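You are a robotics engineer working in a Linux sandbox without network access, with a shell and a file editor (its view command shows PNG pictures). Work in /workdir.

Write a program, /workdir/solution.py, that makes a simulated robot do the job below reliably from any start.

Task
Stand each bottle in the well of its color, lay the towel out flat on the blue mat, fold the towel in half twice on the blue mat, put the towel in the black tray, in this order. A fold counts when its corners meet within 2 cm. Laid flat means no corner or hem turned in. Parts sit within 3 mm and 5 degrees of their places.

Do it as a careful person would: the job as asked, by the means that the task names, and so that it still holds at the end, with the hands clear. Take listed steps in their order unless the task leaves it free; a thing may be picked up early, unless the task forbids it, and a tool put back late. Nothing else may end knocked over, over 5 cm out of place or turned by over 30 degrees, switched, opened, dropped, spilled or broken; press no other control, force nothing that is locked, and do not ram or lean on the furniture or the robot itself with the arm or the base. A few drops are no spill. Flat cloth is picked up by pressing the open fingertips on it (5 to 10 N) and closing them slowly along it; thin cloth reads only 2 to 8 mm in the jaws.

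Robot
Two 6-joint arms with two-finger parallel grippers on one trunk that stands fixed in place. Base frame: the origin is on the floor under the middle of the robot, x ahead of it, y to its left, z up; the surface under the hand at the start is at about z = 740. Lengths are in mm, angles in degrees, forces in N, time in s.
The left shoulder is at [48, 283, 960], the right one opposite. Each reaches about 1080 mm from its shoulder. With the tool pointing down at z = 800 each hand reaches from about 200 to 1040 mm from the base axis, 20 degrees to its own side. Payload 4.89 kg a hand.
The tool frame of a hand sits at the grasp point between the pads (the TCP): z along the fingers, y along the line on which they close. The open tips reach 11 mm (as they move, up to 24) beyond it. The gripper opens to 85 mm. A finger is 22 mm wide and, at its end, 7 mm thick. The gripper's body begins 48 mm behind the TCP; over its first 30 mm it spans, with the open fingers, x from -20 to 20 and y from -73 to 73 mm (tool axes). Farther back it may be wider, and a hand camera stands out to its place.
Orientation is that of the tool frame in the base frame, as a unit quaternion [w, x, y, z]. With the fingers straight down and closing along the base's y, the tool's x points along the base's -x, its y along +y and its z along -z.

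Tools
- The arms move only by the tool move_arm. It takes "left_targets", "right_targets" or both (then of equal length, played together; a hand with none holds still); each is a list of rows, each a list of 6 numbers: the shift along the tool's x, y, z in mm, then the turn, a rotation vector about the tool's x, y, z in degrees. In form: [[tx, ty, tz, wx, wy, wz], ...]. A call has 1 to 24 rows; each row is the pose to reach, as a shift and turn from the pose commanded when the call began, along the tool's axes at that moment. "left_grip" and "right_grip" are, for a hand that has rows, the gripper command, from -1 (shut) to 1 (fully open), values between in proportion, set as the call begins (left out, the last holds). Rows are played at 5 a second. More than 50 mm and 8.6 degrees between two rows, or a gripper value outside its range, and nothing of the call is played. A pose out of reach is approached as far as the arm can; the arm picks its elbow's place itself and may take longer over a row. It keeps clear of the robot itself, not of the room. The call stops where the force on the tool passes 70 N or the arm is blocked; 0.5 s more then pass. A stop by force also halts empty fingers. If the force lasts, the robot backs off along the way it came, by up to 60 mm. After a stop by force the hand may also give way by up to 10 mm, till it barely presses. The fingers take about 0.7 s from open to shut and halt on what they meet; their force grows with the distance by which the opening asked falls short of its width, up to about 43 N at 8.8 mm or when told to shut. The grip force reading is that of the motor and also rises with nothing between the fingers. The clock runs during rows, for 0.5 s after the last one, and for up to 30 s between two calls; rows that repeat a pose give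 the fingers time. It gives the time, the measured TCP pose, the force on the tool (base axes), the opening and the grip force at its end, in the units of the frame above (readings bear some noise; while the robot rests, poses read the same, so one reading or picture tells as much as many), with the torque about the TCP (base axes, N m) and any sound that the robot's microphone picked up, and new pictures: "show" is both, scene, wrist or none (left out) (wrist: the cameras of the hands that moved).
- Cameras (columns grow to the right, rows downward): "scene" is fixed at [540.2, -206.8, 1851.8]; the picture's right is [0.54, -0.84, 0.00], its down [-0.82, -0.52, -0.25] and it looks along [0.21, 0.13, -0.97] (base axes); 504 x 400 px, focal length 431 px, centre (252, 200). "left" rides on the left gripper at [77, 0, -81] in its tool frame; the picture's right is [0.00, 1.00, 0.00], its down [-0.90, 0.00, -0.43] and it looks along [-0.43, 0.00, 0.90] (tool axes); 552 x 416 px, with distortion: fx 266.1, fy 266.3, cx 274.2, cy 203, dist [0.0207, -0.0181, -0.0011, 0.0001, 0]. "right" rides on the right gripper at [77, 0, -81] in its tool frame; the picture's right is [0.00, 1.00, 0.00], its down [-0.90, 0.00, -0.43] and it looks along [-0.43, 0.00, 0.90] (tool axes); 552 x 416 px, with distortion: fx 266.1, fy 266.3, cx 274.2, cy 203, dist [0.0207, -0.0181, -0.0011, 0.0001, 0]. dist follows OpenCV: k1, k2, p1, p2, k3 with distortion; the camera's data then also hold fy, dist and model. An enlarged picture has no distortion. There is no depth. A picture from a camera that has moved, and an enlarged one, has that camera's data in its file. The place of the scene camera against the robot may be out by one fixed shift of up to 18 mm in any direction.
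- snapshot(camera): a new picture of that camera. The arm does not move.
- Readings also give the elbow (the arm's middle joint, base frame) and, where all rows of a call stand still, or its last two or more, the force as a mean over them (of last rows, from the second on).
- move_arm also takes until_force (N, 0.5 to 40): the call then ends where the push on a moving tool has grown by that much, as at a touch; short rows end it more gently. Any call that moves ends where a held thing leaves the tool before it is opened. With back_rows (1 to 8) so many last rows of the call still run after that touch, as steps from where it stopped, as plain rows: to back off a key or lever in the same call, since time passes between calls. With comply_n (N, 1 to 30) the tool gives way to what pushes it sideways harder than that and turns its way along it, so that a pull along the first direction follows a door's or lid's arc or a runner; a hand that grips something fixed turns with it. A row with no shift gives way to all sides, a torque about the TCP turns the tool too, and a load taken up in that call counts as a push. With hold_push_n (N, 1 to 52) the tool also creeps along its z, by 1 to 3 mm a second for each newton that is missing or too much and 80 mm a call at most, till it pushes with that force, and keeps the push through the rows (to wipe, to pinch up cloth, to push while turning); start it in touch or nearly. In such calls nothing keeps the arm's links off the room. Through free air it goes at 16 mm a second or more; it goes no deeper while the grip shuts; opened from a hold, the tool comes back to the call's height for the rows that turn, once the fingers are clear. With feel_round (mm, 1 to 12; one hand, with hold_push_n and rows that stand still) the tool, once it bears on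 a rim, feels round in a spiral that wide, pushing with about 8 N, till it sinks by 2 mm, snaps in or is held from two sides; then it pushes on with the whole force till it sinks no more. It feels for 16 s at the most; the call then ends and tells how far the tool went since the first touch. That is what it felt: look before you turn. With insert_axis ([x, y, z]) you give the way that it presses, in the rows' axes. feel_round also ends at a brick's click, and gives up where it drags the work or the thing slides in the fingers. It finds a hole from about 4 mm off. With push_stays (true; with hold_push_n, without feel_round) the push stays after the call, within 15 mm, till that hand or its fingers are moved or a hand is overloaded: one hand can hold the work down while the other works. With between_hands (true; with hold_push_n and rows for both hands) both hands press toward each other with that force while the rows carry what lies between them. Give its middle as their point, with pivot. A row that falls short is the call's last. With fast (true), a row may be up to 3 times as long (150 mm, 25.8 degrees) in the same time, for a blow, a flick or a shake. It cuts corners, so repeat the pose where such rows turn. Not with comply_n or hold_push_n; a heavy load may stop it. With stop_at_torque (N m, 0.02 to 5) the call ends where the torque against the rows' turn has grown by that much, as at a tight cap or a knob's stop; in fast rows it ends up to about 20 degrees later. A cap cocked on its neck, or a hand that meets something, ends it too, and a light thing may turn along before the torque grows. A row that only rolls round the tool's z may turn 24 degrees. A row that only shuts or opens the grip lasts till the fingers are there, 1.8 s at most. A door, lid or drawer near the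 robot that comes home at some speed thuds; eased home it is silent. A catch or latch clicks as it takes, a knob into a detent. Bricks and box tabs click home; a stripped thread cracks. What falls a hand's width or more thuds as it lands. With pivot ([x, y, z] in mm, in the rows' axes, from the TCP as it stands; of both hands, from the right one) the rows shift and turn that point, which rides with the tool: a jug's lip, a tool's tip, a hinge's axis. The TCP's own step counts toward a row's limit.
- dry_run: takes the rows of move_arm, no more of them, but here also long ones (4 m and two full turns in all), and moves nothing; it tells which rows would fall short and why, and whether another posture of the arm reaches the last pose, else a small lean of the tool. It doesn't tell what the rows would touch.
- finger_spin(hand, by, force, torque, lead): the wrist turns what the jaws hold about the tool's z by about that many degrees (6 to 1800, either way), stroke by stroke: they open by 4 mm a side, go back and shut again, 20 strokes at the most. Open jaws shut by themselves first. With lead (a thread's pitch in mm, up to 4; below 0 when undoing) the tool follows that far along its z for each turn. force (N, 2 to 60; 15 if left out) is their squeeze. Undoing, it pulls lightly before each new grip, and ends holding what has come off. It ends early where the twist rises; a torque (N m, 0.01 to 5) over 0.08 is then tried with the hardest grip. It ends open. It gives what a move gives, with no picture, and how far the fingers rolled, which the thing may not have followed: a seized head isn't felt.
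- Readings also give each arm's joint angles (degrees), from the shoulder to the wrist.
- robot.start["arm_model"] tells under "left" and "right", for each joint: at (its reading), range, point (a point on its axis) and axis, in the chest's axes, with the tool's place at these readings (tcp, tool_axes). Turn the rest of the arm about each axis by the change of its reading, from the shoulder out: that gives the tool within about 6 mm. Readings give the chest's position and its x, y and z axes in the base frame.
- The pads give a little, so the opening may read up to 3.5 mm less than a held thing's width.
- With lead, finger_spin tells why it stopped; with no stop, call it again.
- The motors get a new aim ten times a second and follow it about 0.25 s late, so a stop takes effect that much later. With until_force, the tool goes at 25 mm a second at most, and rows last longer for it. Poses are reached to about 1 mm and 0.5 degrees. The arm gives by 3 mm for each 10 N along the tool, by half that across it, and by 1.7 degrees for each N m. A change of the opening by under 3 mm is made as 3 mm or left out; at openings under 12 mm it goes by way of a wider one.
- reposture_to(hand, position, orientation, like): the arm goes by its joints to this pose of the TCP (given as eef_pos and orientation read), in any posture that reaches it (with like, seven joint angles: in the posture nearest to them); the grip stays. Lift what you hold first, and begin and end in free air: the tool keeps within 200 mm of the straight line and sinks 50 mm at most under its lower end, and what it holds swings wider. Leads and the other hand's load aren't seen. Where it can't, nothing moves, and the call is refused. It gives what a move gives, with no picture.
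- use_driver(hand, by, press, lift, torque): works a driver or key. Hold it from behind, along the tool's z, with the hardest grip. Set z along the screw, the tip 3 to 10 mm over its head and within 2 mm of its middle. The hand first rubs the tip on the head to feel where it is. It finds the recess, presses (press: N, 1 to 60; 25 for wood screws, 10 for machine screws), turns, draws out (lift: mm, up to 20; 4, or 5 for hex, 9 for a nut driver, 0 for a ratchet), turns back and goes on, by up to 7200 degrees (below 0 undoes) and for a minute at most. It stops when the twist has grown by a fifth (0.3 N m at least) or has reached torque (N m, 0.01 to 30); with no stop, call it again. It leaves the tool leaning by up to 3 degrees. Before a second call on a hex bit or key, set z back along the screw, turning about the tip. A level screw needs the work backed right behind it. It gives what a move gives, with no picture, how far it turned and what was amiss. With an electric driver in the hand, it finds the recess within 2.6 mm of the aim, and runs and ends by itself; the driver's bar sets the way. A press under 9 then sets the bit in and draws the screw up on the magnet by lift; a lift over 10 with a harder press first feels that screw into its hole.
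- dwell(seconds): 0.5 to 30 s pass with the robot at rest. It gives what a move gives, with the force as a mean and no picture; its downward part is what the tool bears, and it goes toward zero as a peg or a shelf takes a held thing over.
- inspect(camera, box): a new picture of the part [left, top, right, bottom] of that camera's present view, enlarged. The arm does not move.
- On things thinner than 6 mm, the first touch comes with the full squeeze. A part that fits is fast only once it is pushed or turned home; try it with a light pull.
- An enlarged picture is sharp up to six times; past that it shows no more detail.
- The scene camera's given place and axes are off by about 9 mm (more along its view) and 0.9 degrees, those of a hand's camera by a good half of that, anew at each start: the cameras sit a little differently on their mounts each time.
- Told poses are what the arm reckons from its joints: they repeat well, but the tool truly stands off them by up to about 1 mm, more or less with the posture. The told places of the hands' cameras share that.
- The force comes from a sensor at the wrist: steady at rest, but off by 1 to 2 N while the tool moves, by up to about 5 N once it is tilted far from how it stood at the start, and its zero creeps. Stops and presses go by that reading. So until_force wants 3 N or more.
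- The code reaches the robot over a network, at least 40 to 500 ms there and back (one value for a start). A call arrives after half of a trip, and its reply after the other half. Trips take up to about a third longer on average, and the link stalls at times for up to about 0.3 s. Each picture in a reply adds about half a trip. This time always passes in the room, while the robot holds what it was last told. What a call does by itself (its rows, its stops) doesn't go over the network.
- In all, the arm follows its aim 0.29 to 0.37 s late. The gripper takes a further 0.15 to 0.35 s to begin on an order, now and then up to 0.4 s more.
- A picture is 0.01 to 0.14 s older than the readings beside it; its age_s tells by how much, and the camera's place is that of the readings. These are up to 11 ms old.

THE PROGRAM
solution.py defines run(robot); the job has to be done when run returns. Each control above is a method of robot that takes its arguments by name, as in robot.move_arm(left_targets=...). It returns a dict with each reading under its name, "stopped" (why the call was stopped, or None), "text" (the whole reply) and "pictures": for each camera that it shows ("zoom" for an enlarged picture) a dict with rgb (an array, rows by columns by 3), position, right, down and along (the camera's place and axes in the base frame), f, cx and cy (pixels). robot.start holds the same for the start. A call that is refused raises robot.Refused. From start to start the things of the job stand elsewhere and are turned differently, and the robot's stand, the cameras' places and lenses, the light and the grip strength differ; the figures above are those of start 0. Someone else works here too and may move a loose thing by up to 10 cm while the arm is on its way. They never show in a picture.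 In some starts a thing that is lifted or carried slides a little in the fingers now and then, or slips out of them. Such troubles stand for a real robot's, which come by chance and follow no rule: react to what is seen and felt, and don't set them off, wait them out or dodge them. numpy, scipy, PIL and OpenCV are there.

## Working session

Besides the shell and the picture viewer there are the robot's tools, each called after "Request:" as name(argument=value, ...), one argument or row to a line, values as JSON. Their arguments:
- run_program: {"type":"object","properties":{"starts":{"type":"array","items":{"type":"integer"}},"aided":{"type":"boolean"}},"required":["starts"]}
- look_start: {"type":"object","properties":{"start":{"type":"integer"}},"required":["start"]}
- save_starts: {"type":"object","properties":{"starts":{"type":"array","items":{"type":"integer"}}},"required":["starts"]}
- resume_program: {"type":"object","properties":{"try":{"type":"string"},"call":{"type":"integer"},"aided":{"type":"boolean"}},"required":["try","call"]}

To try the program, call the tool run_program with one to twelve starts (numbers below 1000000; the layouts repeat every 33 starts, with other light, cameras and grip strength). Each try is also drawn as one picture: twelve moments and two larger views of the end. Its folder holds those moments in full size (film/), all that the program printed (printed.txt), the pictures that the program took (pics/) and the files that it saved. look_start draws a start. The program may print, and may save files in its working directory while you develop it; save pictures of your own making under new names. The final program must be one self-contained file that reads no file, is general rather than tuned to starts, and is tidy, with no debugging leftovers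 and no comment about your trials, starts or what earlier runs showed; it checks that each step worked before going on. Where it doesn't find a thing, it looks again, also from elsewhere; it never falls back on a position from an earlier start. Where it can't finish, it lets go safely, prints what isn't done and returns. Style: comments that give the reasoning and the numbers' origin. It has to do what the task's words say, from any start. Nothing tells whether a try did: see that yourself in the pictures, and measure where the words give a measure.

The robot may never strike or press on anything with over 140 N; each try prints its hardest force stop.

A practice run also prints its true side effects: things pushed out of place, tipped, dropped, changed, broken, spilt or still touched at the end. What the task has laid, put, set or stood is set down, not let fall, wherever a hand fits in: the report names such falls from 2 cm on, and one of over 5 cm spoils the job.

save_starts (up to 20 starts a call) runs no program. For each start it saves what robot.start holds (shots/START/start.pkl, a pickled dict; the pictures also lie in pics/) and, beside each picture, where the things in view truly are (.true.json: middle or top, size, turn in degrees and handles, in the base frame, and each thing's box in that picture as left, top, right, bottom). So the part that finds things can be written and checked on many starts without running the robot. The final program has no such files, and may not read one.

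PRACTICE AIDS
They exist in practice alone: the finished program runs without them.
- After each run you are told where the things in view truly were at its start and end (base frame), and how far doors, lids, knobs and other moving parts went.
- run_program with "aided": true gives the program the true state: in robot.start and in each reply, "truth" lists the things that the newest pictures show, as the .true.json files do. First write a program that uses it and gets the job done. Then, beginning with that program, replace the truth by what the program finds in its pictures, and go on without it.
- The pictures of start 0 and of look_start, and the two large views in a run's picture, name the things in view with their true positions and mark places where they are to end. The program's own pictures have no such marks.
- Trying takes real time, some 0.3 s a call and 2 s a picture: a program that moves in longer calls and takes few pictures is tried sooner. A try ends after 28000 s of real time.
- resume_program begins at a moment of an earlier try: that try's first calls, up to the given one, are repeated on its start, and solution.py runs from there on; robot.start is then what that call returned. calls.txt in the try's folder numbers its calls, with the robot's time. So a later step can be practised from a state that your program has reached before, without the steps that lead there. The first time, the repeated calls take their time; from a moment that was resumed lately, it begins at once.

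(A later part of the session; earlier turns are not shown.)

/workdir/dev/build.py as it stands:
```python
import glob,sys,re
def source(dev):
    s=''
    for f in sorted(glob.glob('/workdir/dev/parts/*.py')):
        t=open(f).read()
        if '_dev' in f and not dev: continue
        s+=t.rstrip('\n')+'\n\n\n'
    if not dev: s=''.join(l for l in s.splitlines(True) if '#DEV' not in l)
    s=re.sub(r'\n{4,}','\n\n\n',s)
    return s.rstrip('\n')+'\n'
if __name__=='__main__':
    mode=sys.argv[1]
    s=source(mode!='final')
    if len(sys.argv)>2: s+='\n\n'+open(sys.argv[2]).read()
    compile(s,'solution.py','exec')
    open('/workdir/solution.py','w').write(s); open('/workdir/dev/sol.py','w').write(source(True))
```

View /workdir/pics/m.png

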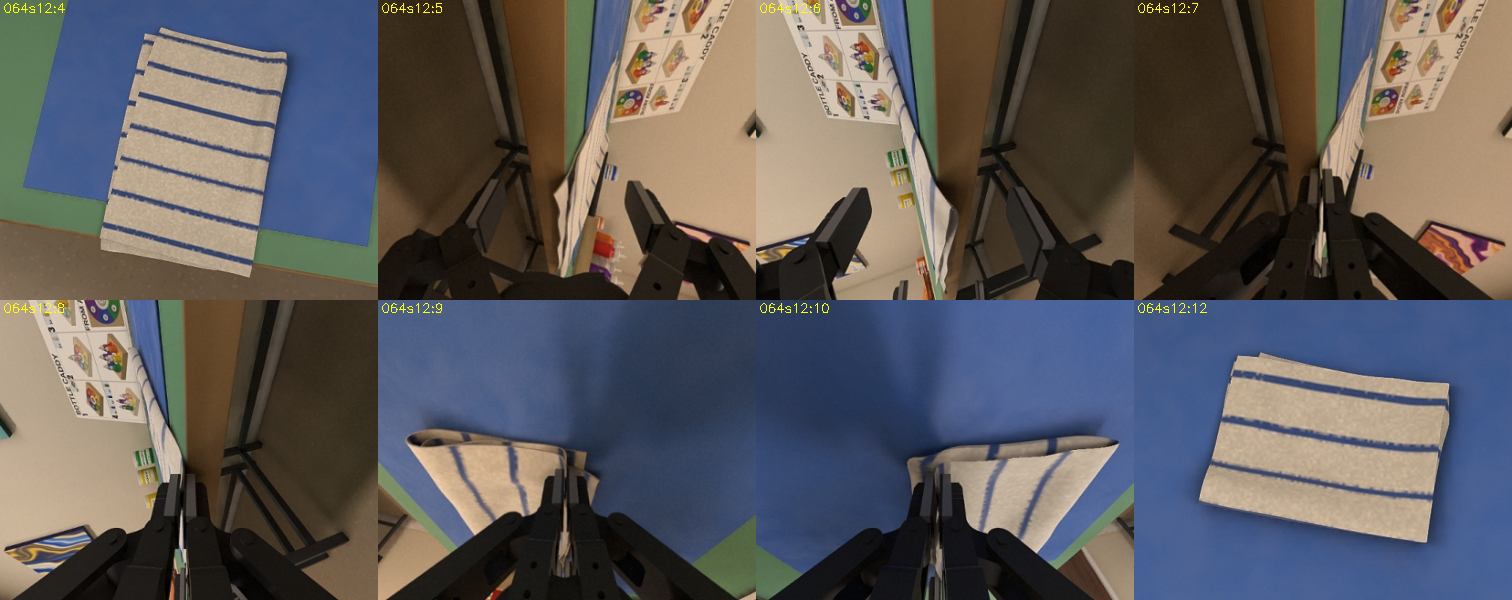

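```bash
cd /workdir/dev; ls; ls parts; wc -l parts/*; cat r3.py; cat xp.py; cat mk.sh
```

```text
__pycache__
bseq.py
build.py
cal.pkl
claims
col.py
col2.py
crop.py
dbg.py
dr.py
f1.py
f2.py
fake.py
gather.py
land_stats.py
last.sh
lg.sh
lgc.py
lib0.py
mk.sh
mont.py
old
parts
pinches.py
r1.py
r2.py
r3.py
r_all.py
r_bottles.py
r_fold2.py
r_land.py
r_tray_cross.py
raw.py
rect.py
seq.py
show.sh
sol.py
st.py
t2.py
t3.py
t_cal.py
t_col.py
t_corn.py
t_fake.py
t_out.py
views.py
vv.py
xp.py
00_head.py
05_dev.py
10_vision.py
20_motion.py
30_bottle_vision.py
35_cloth_vision.py
40_bench.py
50_bottles.py
60_cloth.py
70_spread.py
75_hem.py
80_fold.py
90_run.py
     7 parts/00_head.py
   111 parts/05_dev.py
   327 parts/10_vision.py
   211 parts/20_motion.py
   118 parts/30_bottle_vision.py
   180 parts/35_cloth_vision.py
   239 parts/40_bench.py
   265 parts/50_bottles.py
   219 parts/60_cloth.py
   166 parts/70_spread.py
    95 parts/75_hem.py
   174 parts/80_fold.py
    75 parts/90_run.py
  2187 total
X, Y = P(1, 0), P(0, 1)
def fold1(job, centre=0.0, high=12, over=14.0):
    cloth, body, bench = job.cloth, job.cloth.body, job.bench
    outline = cloth.look()
    nr, fr, fl, nl = (c.point for c in outline.four_corners())
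    near, far = (nr + nl) / 2, (fr + fl) / 2
    along = unit(far - near)
    poses = {"right": edge_pose(near + 7 * along, MAT_Z + LAYER, along, 16, PINCH),
             "left": edge_pose(far - 22 * along, MAT_Z + LAYER, along, 16, PINCH)}
    cloth.approach(poses, PINCH, look=False)
    cloth.pinch(poses, PINCH); peek(body, "pinched")
    end = centre - 99 + 18
    x = bench.near_edge - over + 148 + 2
    stations = [at_height((near + far) / 2 - 30 * X, MAT_Z + 110)] + [P(x, end + y, MAT_Z + z) for y, z in ((235, 215), (222, 170), (110, 75), (45, 28), (0, high), (-30, 14))]
    course = job.folder.course({h: body.pose(h) for h in HANDS}, heading(along), stations); log("swing", course[1])
    cloth.carry({h: p[:2] for h, p in course[0].items()}, step=22, rest=4); peek(body, "hanging")
    cloth.carry({h: p[2:-1] for h, p in course[0].items()}, step=16, rest=1); peek(body, "down")
    cloth.release({h: p[-1] for h, p in course[0].items()})
    bench.park(rest=1); peek(body, "laid")

def run(robot):
    body, bench = resume(robot, "044_start12", 148)
    job = TowelJob(bench)
    try: fold1(job)
    except Spoiled as e: log("SPOILED", e)
    log("calls", _CALLS[0])
    fold2(job)

def fold2(job, pitch=72, toe=16, back=-10, high=12, short=9.0, W=85.0, inset=18.0, wide=60.0):
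    cloth, body, bench = job.cloth, job.cloth.body, job.bench
    log("variant", dict(pitch=pitch, toe=toe, back=back, high=high, short=short, wide=wide))
    whole = body.view("scene")
    outline = cloth.outline(body.close_up(whole, at_height(grid([540, 900], [-150, 150]), MAT_Z)), P(700, 0), 250); noted(outline)
    _, fr, fl, _ = (c.point for c in outline.four_corners())
    gx = bench.near_edge - 5
    ys = {h: outline.side_at(P(bench.near_edge + 25, (fr + fl)[1] / 2), SIDE[h] * Y)[1] - SIDE[h] * inset for h in HANDS}
    far = {h: outline.side_at(P(750, ys[h]), X)[0] for h in HANDS}
    log("ys", ys, "far", far, fr, fl)
    def at(h, x, z, t):
        a = rotation(P(0, 90 - t, 0)) @ rotation(P(0, 0, -SIDE[h] * toe)) @ tool_axes(-90 * SIDE[h], 90, 0)
        return Pose(P(x, ys[h], z) - 25 * a[:, 2], a)
    grip = {h: at(h, gx, TABLE_Z + 3, pitch) for h in HANDS}
    bench.travel({h: at(h, gx - 30, TABLE_Z + 90, 45) for h in HANDS}, height=900.0, widths=dict.fromkeys(HANDS, W))
    body.move({h: [at(h, gx - 22, TABLE_Z - 4, pitch), at(h, gx + 12, TABLE_Z - 4, pitch)] for h in HANDS}, step=15, rest=1, show="wrist")
    for h in HANDS: body.view(h)
    body.move({h: at(h, gx + 4, TABLE_Z + 3, pitch) for h in HANDS}, widths=dict.fromkeys(HANDS, 45.0))
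    body.move(grip, rest=3, widths=dict.fromkeys(HANDS, 0.0), show="wrist"); cloth.holding |= set(HANDS)
    for h in HANDS: body.view(h)
    peek(body, "gripped")
    def way(*st):
        out = {}
        for h in HANDS:
            s = gx - (far[h] - 296); xf = far[h] - 148; L = 148 - s - short
            out[h] = [at(h, xf + k * L, MAT_Z + z, t) for k, z, t in st]
        return out
    cloth.carry(way((-0.88, 42, 50), (-0.5, 82, 25), (0, 98, 0), (0.5, 75, back)), step=14, rest=0); peek(body, "over")
    cloth.carry(way((0.85, 35, back), (1, high, back)), step=10, rest=2, show="wrist"); peek(body, "down")
    for h in HANDS: body.view(h)
    body.move({h: body.pose(h).shifted(P(wide / 2 - 8, 0, 3)) for h in HANDS}, step=6, rest=2, widths=dict.fromkeys(HANDS, wide)); peek(body, "opened")
    cloth.withdraw(HANDS)
    cloth.look()
# helpers for experiments (appended after the dev build)
def resume(robot, folder, calls=0):
    robot = Spy(robot); _CALLS[0] = calls
    d = _pickle.load(open(f"/workdir/runs/{folder}/bench.pkl", "rb"))
    robot.start.setdefault("arm_model", d["arm_model"])
    body = Body(robot); bench = Bench(body)
    body.fixes = d["fixes"]; bench.poses = d["poses"]; bench.bottles = {c: Bottle(*b) for c, b in d["bottles"].items()}
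    bench.near_edge = d.get("near_edge", bench.poses["mat"][0] - 208)
    dump_bench(bench)
    return body, bench

P = lambda *p: np.array(p, float)
import os
def claim(n):
    for k in range(n):
        try:
            os.close(os.open(f"/workdir/dev/claims/{k}", os.O_CREAT | os.O_EXCL)); return k
        except FileExistsError: pass
    return 0

def true_corners():
    return np.array([t for t in _TRUTH[0] if t["name"] == "towel"][0]["own_corners"], float)

def snap(body, hand, note=""):
    v = body._view(hand, body.robot.snapshot(camera=hand)["pictures"][hand]); tlog(note, f"v{v.number}"); return v
#!/bin/bash
cd /workdir/dev; cat xp.py $1 > /tmp/runner.py; python3 build.py dev /tmp/runner.py
```

```bash
cd /workdir/dev; cat parts/00_head.py parts/05_dev.py parts/20_motion.py
```

```text
import itertools
from typing import NamedTuple

import cv2
import numpy as np
from scipy.optimize import least_squares
from scipy.spatial.transform import Rotation
import time as _time, pickle as _pickle
_T0 = _time.time()
_NV = [0]
LOGFILE = "log.txt"
np.set_printoptions(precision=1, suppress=True, linewidth=220)


def log(*a):
    if LOGFILE is None:
        print(*a)
        return
    with open(LOGFILE, "a") as f:
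        print(*a, file=f)


_CALLS = [0]


def log_state(b, aims, options):
    r = b.state
    extra = [l for l in r["text"].split("\n") if not l.startswith(("clock", "left", "right", "chest"))]
    log(f"  [#{_CALLS[0]} {r['clock']:.1f}s/{_time.time() - _T0:.0f}]",
        *[f"{h[0].upper()}{np.array(r[h + '_eef_pos'])} e{np.array(r[h + '_eef_pos']) - aims[h]} F{np.array(r[h + '_force'])} w{r[h + '_width']}"
          + (f" T{100 * np.array(r[h + '_ft_torque']) @ b.pose(h).axes} lev{np.degrees(b.pose(h).axes[2, 1]):.2f}" if "hold_push_n" in options else "") for h in aims],
        {k: (round(v, 2) if isinstance(v, float) else v) for k, v in options.items()} or "", extra or "")


class DevStop(BaseException):
    pass


LIMIT = [1e9]


def keep_view(view, picture, b):
    _NV[0] += 1
    view.number = _NV[0]
    if _time.time() - _T0 > LIMIT[0]:
        raise DevStop()
    log(f"  view {_NV[0]} {view.camera}")
    with open(f"v{_NV[0]:03d}.pkl", "wb") as f:
        _pickle.dump(dict(camera=view.camera, picture=picture, fix=b.fixes[view.camera], gain=view.gain,
                          state={**{k: v for k, v in b.state.items() if k != "pictures"}, "truth": _TRUTH[0]}), f)


def truth(b, name):
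    for t in _TRUTH[0] or []:
        if name in t["name"]:
            return t.get("own_corners") or (t.get("centre") or t.get("top"), t.get("yaw"), t.get("tilt"))
    return ''


_TRUTH = [None]


class Spy:
    def __init__(self, robot):
        self._r, self.start, self.Refused = robot, robot.start, robot.Refused

    def __getattr__(self, name):
        def call(**k):
            _CALLS[0] += 1
            r = getattr(self._r, name)(**k)
            if r.get("truth"):
                _TRUTH[0] = r["truth"]
            return r
        return call


def tlog(note, *more):
    for t in _TRUTH[0] or []:
        if t["name"] == "towel":
            c = np.array(t["own_corners"])
            d = np.linalg.norm(c[:, None] - c[None], axis=2)
            return log(f"T #{_CALLS[0]} {note}", c.astype(int).tolist(), t["lies_open"], t["top_z"], "d01 %.0f d23 %.0f d03 %.0f d12 %.0f max %.0f" % (d[0, 1], d[2, 3], d[0, 3], d[1, 2], d.max()), *more)
    log(f"T #{_CALLS[0]} {note} no truth", *more)


def peek(body, note):
    if _TRUTH[0] is not None:
        body.robot.snapshot(camera="scene")
        tlog(note)


def dump_bench(bench):
    _pickle.dump(dict(fixes=bench.body.fixes, poses=bench.poses, near_edge=bench.near_edge, bottles={c: tuple(b) for c, b in bench.bottles.items()},
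                      arm_model=bench.body.robot.start["arm_model"]), open("bench.pkl", "wb"))


MAX_STEPS = [14]


def STEP_HOOK(job):
    MAX_STEPS[0] -= 1
    if MAX_STEPS[0] < 0:
        raise DevStop()


def noted(outline):
    if outline:
        tlog("look", f"v{outline.view.number} area {outline.area / TOWEL_SIZE.prod():.3f} open {outline.open_share():.2f}", *outline.box(), outline.extents().min(0), outline.extents().max(0), [(*c.point.round().astype(int).tolist(), round(c.score, 1)) for c in outline.corners])


SHOTS = [False]


def shot(body, note):
    if SHOTS[0]:
        for hand in SHOTS[0]:
            body._view(hand, body.robot.snapshot(camera=hand)["pictures"][hand])
        tlog(note)
# ---------------------------------------------------------------- arms

HANDS = ("left", "right")
SIDE = {"left": 1.0, "right": -1.0}
FINGERS_DOWN = np.diag([-1.0, 1.0, -1.0])
CAMERA_IN_TOOL = np.array([77.0, 0.0, -81.0])
OPEN = 85.0
FINGER_HALF = 11.0


class Pose(NamedTuple):
    point: np.ndarray
    axes: np.ndarray

    def shifted(self, by):
        return Pose(self.point + by, self.axes)

    def raised_to(self, z):
        return Pose(at_height(self.point, z), self.axes)

    def backed(self, by):
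        return self.shifted(-by * self.axes[:, 2])

    @property
    def tip(self):
        """Where the fingers end when they are shut."""
        return self.point + tip_reach(0) * self.axes[:, 2]


def tip_reach(width):
    """How far the fingers end beyond the TCP at this opening, found by touching the mat."""
    return float(np.interp(width, [0, 30, 45, 60, OPEN], [25, 24, 22.5, 19.4, 11]))


def tool_axes(yaw, tilt=0.0, toward=None):
    """Fingers down with the camera on the side opposite to the heading `yaw`, then leaned so
    that the tips point `tilt` degrees toward the heading `toward` (by default `yaw`)."""
    axis = at_height(-left_of(polar(yaw if toward is None else toward)), 0.0)
    return rotation(axis * tilt) @ rotation(UP * yaw) @ FINGERS_DOWN


def turn_between(a, b):
    """Rotation vector (degrees) of the shortest turn from direction a to direction b."""
    axis = np.cross(a, b)
    return unit(axis) * np.degrees(np.arctan2(np.linalg.norm(axis), np.dot(a, b)))


class Arm:
    """Reach of one arm in its working posture (elbow up), from the robot's own arm model."""

    def __init__(self, hand, start):
        model = start["arm_model"][hand]
        joints, axes = np.array(model["point"], float), np.array(model["axis"], float)
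        self.base = np.array(start["chest position"], float) + joints[0]
        self.sideways = (joints[5] - joints[0]) @ axes[1]       # of the wrist from the arm's plane
        self.stretch = sum(np.linalg.norm(np.cross(joints[b] - joints[a], axes[1])) for a, b in ((1, 3), (3, 4)))
        self.wrist = abs((joints[6] - joints[5]) @ axes[5])
        self.hand = abs((model["tcp"] - joints[5]) @ axes[6])

    def posture(self, pose):
        """Heading of the arm's plane, length of the stretched part, and the last two joints."""
        z = pose.axes[:, 2]
        centre = pose.point - self.hand * z - self.base
        radius = max(np.hypot(*centre[:2]), abs(self.sideways) + 1)
        plane = heading(centre) - np.degrees(np.arcsin(self.sideways / radius))
        across = at_height(left_of(polar(plane)), 0.0)
        link = unit(np.cross(z, across))
        length = np.linalg.norm(centre - across * self.sideways - link * self.wrist)
        roll = np.degrees(np.arctan2(pose.axes[:, 1] @ link, -pose.axes[:, 0] @ link))
        return plane, length, np.degrees(np.arccos(z @ across)), roll

    def reaches(self, pose, spare=12.0):
        """With `spare` mm left in the elbow, clear of the wrist's dead points and the roll's stops."""
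        _, length, bend, roll = self.posture(pose)
        return 260 < length < self.stretch - spare and 22 < bend < 158 and abs(roll) < 165

    def nearest(self, pose):
        """The pose, drawn in toward the shoulder as far as it takes to reach it."""
        inward = at_height(unit((self.base - pose.point)[:2]), 0.0)
        return pose.shifted(inward * max(0.0, 1.1 * (self.posture(pose)[1] - self.stretch + 25)))

    def leaning(self, tip, yaw, toward=None):
        """The pose with the shut fingers' tips at this point, leaned away from the shoulder (or
        `toward` a heading) as little as it takes to reach it: 45 degrees add 140 mm at the table
        and 220 mm high above it."""
        for tilt in range(0, 65, 5):
            axes = tool_axes(yaw, tilt, heading(tip - self.base) if toward is None else toward)
            pose = Pose(tip - tip_reach(0) * axes[:, 2], axes)
            if self.posture(pose)[1] < self.stretch - 25:
                break
        return self.nearest(pose)

    def coordinates(self, pose):
        """Point, lean and yaw. The yaw is counted so that a straight blend of two such
        vectors never takes the roll joint across its stop."""
        lean = turn_between(-UP, pose.axes[:, 2])
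        yaw = heading(-(rotation(-lean) @ pose.axes)[:, 0])
        plane, _, _, roll = self.posture(pose)
        near = plane - roll
        return np.r_[pose.point, lean, near + wrap(yaw - near)]

    @staticmethod
    def pose(coordinates):
        return Pose(coordinates[:3], rotation(coordinates[3:6]) @ tool_axes(coordinates[6]))


class Body:
    """The robot: moves in the base frame, and pictures with the cameras' measured fixes."""

    def __init__(self, robot):
        self.robot = robot
        self.state = robot.start
        self.arms = {hand: Arm(hand, robot.start) for hand in HANDS}
        self.fixes = {camera: np.zeros(6) for camera in MOUNT_ERROR}
        self.gains = {}

    def pose(self, hand):
        w, x, y, z = self.state[hand + "_orientation"]
        return Pose(np.array(self.state[hand + "_eef_pos"], float), Rotation.from_quat([x, y, z, w]).as_matrix())

    def width(self, hand):
        return self.state[hand + "_width"]

    def force(self, hand):
        return np.array(self.state[hand + "_force"], float)

    def _rows(self, paths, step, turn):
        """Cuts the paths (lists of poses, equally long) into rows of at most `step` mm and `turn` degrees."""
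        knots = {hand: np.array([self.arms[hand].coordinates(p) for p in [self.pose(hand), *path]])
                 for hand, path in paths.items()}
        counts = 1
        for k in knots.values():
            change = np.diff(k, axis=0)
            angle = np.linalg.norm(change[:, 3:6], axis=1) + np.abs(change[:, 6])
            need = np.maximum(np.linalg.norm(change[:, :3], axis=1) / step, angle / turn)
            counts = np.maximum(counts, np.ceil(need - 1e-6).astype(int))
        times = np.concatenate([i + np.arange(1, n + 1) / n for i, n in enumerate(counts)])
        if len(times) > 2:      # ease into the end, so that the arm does not swing past it
            times = np.r_[times[:-1], times[-1] - 0.3 * (times[-1] - times[-2]), times[-1]]
        return {hand: [Arm.pose(np.array([np.interp(t, np.arange(len(k)), c) for c in k.T])) for t in times]
                for hand, k in knots.items()}

    def move(self, paths, step=45.0, turn=8.0, rest=0, widths=None, show=None, **options):
        """Moves each hand to its pose, or through its list of poses, and waits `rest` rows.
        Returns why the robot stopped early, or None."""
        paths = {hand: [path] if isinstance(path, Pose) else list(path) for hand, path in paths.items()}
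        rows = {hand: r + r[-1:] * rest for hand, r in self._rows(paths, step, turn).items()}
        for hand, width in (widths or {}).items():
            options[hand + "_grip"] = float(np.clip(2 * width / OPEN - 1, -1, 1))
        origin = {hand: self.pose(hand) for hand in rows}
        total = len(next(iter(rows.values())))
        for first in range(0, total, 24):
            call = dict(options)
            for hand, (point, axes) in origin.items():
                part = rows[hand][first:first + 24]
                call[hand + "_targets"] = [[*map(float, (p.point - point) @ axes), *map(float, rotvec(axes.T @ p.axes))]
                                           for p in part]
                origin[hand] = part[-1]
            if show and first + 24 >= total:
                call["show"] = show
            self.state = self.robot.move_arm(**call)
            log_state(self, {h: r[-1].point for h, r in rows.items()}, options)  #DEV
            if self.state["stopped"]:
                return self.state["stopped"]
            if "hold_push_n" not in options and any(dist(self.pose(h).point, origin[h].point) > 12 for h in rows):
                return "out of reach"
        return None

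    def stay(self, hands, rows=1, **options):
        """Rows that stand still: to open or shut the fingers, or to press."""
        return self.move({hand: self.pose(hand) for hand in hands}, rest=rows - 1, **options)

    def settle(self, hand, pose, within=0.7):
        """Makes up for the millimetre or so by which a move falls beside its aim."""
        for _ in range(2):
            if dist(self.pose(hand).point, pose.point) > within:
                self.move({hand: pose}, rest=1)

    def view(self, camera):
        """The picture that came with the last move, or else a new one."""
        picture = (self.state.get("pictures") or {}).get(camera)
        if picture is None:
            picture = self.robot.snapshot(camera=camera)["pictures"][camera]
        return self._view(camera, picture)

    def _view(self, camera, picture):
        view = View(camera, picture, self.fixes[camera], self.gains.get(camera))
        self.gains[camera] = view.gain
        keep_view(view, picture, self)  #DEV
        return view

    def close_up(self, whole, points):
        """An enlarged picture of the part of the view `whole` in which these points lie."""
        pixels = whole.project(points).reshape(-1, 2)
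        size = np.array(whole.labels.shape[::-1], float)
        half = size / 2 * np.clip((np.ptp(pixels, axis=0) / size).max(), 1 / 6, 1)
        middle = np.clip((pixels.min(0) + pixels.max(0)) / 2, half, size - half)
        box = [int(round(c)) for c in (*(middle - half), *(middle + half))]
        return self._view(whole.camera, self.robot.inspect(camera=whole.camera, box=box)["pictures"]["zoom"])


def hand_points(width):
    """Points on the outside of a hand (tool frame): fingers, their links, body and camera."""
    parts = [grid([-11, 0, 11], side * (width / 2 + np.array([0, thick])), [z])
             for side in (-1, 1) for z, thick in ((22, 7), (10, 9), (-2, 11), (-14, 14))]
    parts += [grid([-15, 0, 15], side * (width / 2 + np.linspace(0, thick, 4)), [z])
              for side in (-1, 1) for z, thick in ((-24, 20), (-36, 28))]
    parts.append(grid([-20, 0, 20], np.linspace(-68, 68, 12), [-48, -63, -78]))
    parts.append(grid(np.linspace(-38, 38, 7), np.linspace(-38, 38, 7), [-80, -110, -140]))
    parts.append(CAMERA_IN_TOOL + grid([-24, -12, 0, 12, 24], [-24, -12, 0, 12, 24], [-30, -10, 10]))
    return np.concatenate(parts).astype(float)
```

```bash
cd /workdir/dev; cat parts/60_cloth.py
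```

```text
# ---------------------------------------------------------------- handling cloth

class Spoiled(Exception):
    """The towel is not as the next move needs it: it has to be put down and looked at anew."""


def tip_pose(xy, z, yaw, tilt, width):
    """The hand with the middle of its fingertips over `xy` and their lowest edges at height z.
    It leans about the line on which the fingers close, so that both touch."""
    axes = tool_axes(yaw, tilt)
    return Pose(at_height(xy, z + FINGER_HALF * abs(axes[2, 0])) - tip_reach(width) * axes[:, 2], axes)


# Cloth buckles readily along its threads but badly on the bias. So a corner is pinched square to a
# hem: FLAP is left between that hem and the outer finger, END between the other and their middle.
PINCH, FLAP, END = 48.0, 9.0, 14.0
DEEP = FLAP + PINCH / 2
NEAR, ASIDE = -162.0, 12.0      # place of the flat towel's near hem from the mat's middle: away from the caddy


def edge_pose(xy, z, inward, tilt, width):
    """The same with the tips leaned `inward` and their lowest edges on `xy`."""
    return tip_pose(xy + inward * FINGER_HALF * np.cos(np.radians(tilt)), z, heading(inward), tilt, width)


class Cloth:
    """Looking at the towel, and what the hands can do to it."""

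    PUSH = 8.0     # the task advises 5 to 10 N for pinching up cloth

    def __init__(self, bench):
        self.bench, self.body = bench, bench.body
        self.holding = set()

    @property
    def mat(self):
        return self.bench.poses["mat"][:2]

    # ---- looking

    def allowed(self, xy):
        bench = self.bench
        on_table = (xy[..., 0] > bench.near_edge + 4) & (xy[..., 0] < self.mat[0] + MAT_SIZE[0] / 2 + 25)
        return (on_table | bench.inside("tray", TRAY_SIZE, xy, 40)) & ~bench.inside("caddy", CADDY_SIZE, xy, 15)

    def outline(self, view, about=None, margin=60.0, z=MAT_Z + 2 * LAYER):
        """The towel in a view: near the points `about`, or anywhere on the table."""
        if about is None:
            about = self.mat + [[-200, -600], [220, 650]]
        about = np.reshape(about, (-1, 2))
        return Outline(view, about.min(0) - margin, about.max(0) + margin, self.allowed, z)

    def look(self):
        """The whole towel, from the scene camera, or from a hand where that does not show it all."""
        self.bench.park([hand for hand in HANDS if hand not in self.holding], rest=1)
        whole = self.body.view("scene")
        rough = self.outline(whole)
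        about = rough.points if rough else self.mat + [[-200, -250], [200, 550]]
        frame = grid(*np.stack([about.min(0) - 40, about.max(0) + 40], 1))
        best = self.outline(self.body.close_up(whole, at_height(frame, MAT_Z)), about)
        if not self.holding and not (best and best.open_share() > 0.9 and best.centre[1] < self.mat[1] + 250):
            best = self.look_closer(best)
        if not best:
            raise Spoiled("the towel was not found")
        noted(best)  #DEV
        return best

    def look_closer(self, best):
        for spot in ([best.centre] if best else []) + [self.mat + [0, y] for y in (0, 380, -380)]:
            hand = "left" if spot[1] > self.mat[1] - 100 else "right"
            self.bench.park([other for other in HANDS if other != hand])
            outline = self.outline(self.bench.look_from({hand: (spot[0] + 10, spot[1], 1060, 0)})[hand])
            if outline and (outline.open_share() > 0.9 or not best or outline.area > best.area):
                best = outline
            if best and best.open_share() > 0.8:
                break
        return best

    def corner_seen(self, hand, corner, within):
        """A corner as the hand's camera shows it now, or None."""
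        outline = self.outline(self.body.view(hand), corner.point + 30 * corner.inward, 100)
        near = [c for c in outline.corners if dist(c.point, corner.point) < within and c.inward @ corner.inward > 0.7]
        seen = min(near, key=lambda c: dist(c.point, corner.point) - 20 * c.score, default=None)
        log("near look", hand, corner.point, corner.score, "->", seen and (seen.point, round(seen.angle), round(seen.score, 2)))  #DEV
        return seen

    # ---- planning

    def fits(self, hand, pose, width):
        """Gap round the hand at this pose; negative if it cannot come down there."""
        arm = self.body.arms[hand]
        if not (arm.reaches(pose) and arm.reaches(pose.backed(70))):
            return -1.0
        return self.bench.clearance(pose.point + hand_points(width) @ pose.axes.T)

    def best_touch(self, hand, options, width):
        """The best pose for pressing the fingertips on the cloth, and its option; None if there is
        none. An option is a spot, a yaw, a cost, and the turn that the roll joint must have left."""
        best, best_cost = None, np.inf
        for option, tilt in itertools.product(options, (0, 12, -12, 24, -24, 36, -36)):
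            xy, yaw, cost, turn = option[:4]
            pose = tip_pose(xy, float(self.bench.surface_z(xy)) + LAYER, yaw, tilt, width)
            room = self.fits(hand, pose, width) if cost + abs(tilt) < best_cost else -1.0
            if room > 5:
                roll = self.body.arms[hand].posture(pose)[3]
                total = cost + abs(tilt) + 4 * max(0, 20 - room) + 4 * max(0, abs(roll - turn) - 130) + abs(roll) / 20
                if total < best_cost:
                    best, best_cost = (pose, option), total
        return best

    def touch_pose(self, hand, xy, width):
        """A pose for pressing on this spot at any yaw, or None."""
        best = self.best_touch(hand, [(xy, yaw, 0, 0) for yaw in range(-150, 180, 30)], width)
        return best and best[0]

    # ---- doing

    def approach(self, poses, width, look=True):
        """Brings the fingers 70 mm above these poses, from where the cameras show what they will meet."""
        if self.bench.travel({hand: pose.backed(70) for hand, pose in poses.items()}, height=920.0,
                             widths=dict.fromkeys(poses, width), rest=1, show="wrist" if look else None):
            raise Spoiled("the hand did not get to the towel")

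    def press(self, hands, push):
        """Lets the fingertips creep down till they all press with about this force."""
        for _ in range(5):
            self.body.stay(hands, rows=4, hold_push_n=push)
            if all(-self.body.force(hand) @ self.body.pose(hand).axes[:, 2] > 0.7 * push for hand in hands):
                return
        raise Spoiled("the fingers found nothing to press on")

    def touch(self, poses, push):
        """Comes down along the fingers, which leaves the cloth where it is, and presses."""
        if self.body.move({hand: [pose.backed(by) for by in (55, 15, 2)] for hand, pose in poses.items()}, step=20, rest=1):
            raise Spoiled("the hand was stopped on its way down")
        self.press(list(poses), push)

    def pinch(self, poses, width):
        """Closes the pressing fingers bit by bit: they go no deeper while they shut, yet their
        tips move out by up to 6 mm, and the push has to follow."""
        self.touch(poses, self.PUSH)
        self.holding |= set(poses)
        for opening in np.linspace(width, 0, int(np.ceil(width / 14)) + 1)[1:]:
            self.body.stay(list(poses), hold_push_n=self.PUSH, widths=dict.fromkeys(poses, opening))
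        self.check_hold("the fingers closed on nothing")

    def check_hold(self, otherwise):
        """A pinch of cloth reads 1.2 mm or more; empty fingers read none."""
        if min(self.body.width(hand) for hand in self.holding) < 0.7:
            raise Spoiled(otherwise)

    def carry(self, paths, **options):
        """Moves with the towel in hand, and makes sure that it is still there."""
        stopped = self.body.move(paths, **options)
        if stopped and "until_force" not in options:
            raise Spoiled(stopped)
        self.check_hold("the towel slipped from the fingers")
        return stopped

    def span(self):
        return dist(*(self.body.pose(hand).tip for hand in HANDS))

    def pull_taut(self, apart):
        """Draws the hands toward these poses till the towel pulls. Returns their distance, less the
        8 mm that they run on while the stop takes effect."""
        taut = self.carry(apart, step=4, until_force=3.5)
        log("span", self.span() - 8, taut)  #DEV
        if not taut:
            raise Spoiled("the towel never came taut")
        return self.span() - 8

    def let_go(self, hands, width=45.0):
        self.body.stay(hands, rows=2, widths=dict.fromkeys(hands, width))
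        self.withdraw(hands)

    def release(self, beyond):
        """Opens and moves on to these poses: the inner fingers push over what the pinch had
        gathered, lest it fall back as a pleat."""
        self.body.stay(list(beyond), rows=2, widths=dict.fromkeys(beyond, 24.0))
        self.body.move(beyond, step=8)
        self.withdraw(list(beyond))

    def withdraw(self, hands, **options):
        self.holding -= set(hands)
        self.body.move({hand: [self.body.pose(hand).backed(by) for by in (30, 70)] for hand in hands}, step=20, **options)

    def wipe(self, strokes, push, step=4.0):
        """Presses the fingertips on the cloth and drags its top layer along: hand -> (pose, shift)."""
        self.touch({hand: pose for hand, (pose, _) in strokes.items()}, push)
        self.body.move({hand: self.body.pose(hand).shifted(at_height(shift, 0.0)) for hand, (_, shift) in strokes.items()},
                       step=step, rest=1, hold_push_n=push)
        self.body.move({hand: self.body.pose(hand).shifted(15 * UP) for hand in strokes}, step=10)

    def shifted_tips(self, shift):
        """The holding hands with their fingertips shifted alike."""
        poses = {hand: self.body.pose(hand) for hand in HANDS if hand in self.holding}
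        return {hand: self.body.arms[hand].leaning(pose.tip + shift, self.body.arms[hand].coordinates(pose)[6])
                for hand, pose in poses.items()}

    def put_down(self, on_mat=False):
        """Lets down whatever the hands may still hold, and frees them. The opening does not
        prove a hand empty, so none opens before it is down."""
        hands = [hand for hand in HANDS if hand in self.holding]
        if not hands:
            return
        tips = np.array([self.body.pose(hand).tip for hand in hands])
        middle, below = tips.mean(0), at_height(tips, MAT_Z + 20)
        if on_mat or middle[2] > MAT_Z + 150 or self.bench.clearance(below) < 45 or below[:, 0].min() < self.bench.near_edge + 30:
            self.bench.park([hand for hand in HANDS if hand not in hands])
            high = max(middle[2], 1000.0 if len(hands) == 2 else 1150.0)    # from one hand it hangs longer
            way = [at_height(middle, high), at_height(self.mat + [40, 100], high), at_height(self.mat + [-90, 100], MAT_Z + 20)]
        else:
            way = [at_height(middle, min(middle[2], MAT_Z + 20))]
        for point in way:       # one call each, as a call ends where the towel leaves a hand
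            for _ in range(2):
                now = np.mean([self.body.pose(hand).tip for hand in hands], axis=0)
                if dist(now, point) > 8:
                    self.body.move(self.shifted_tips(point - now), step=30)
        self.let_go(hands)
```

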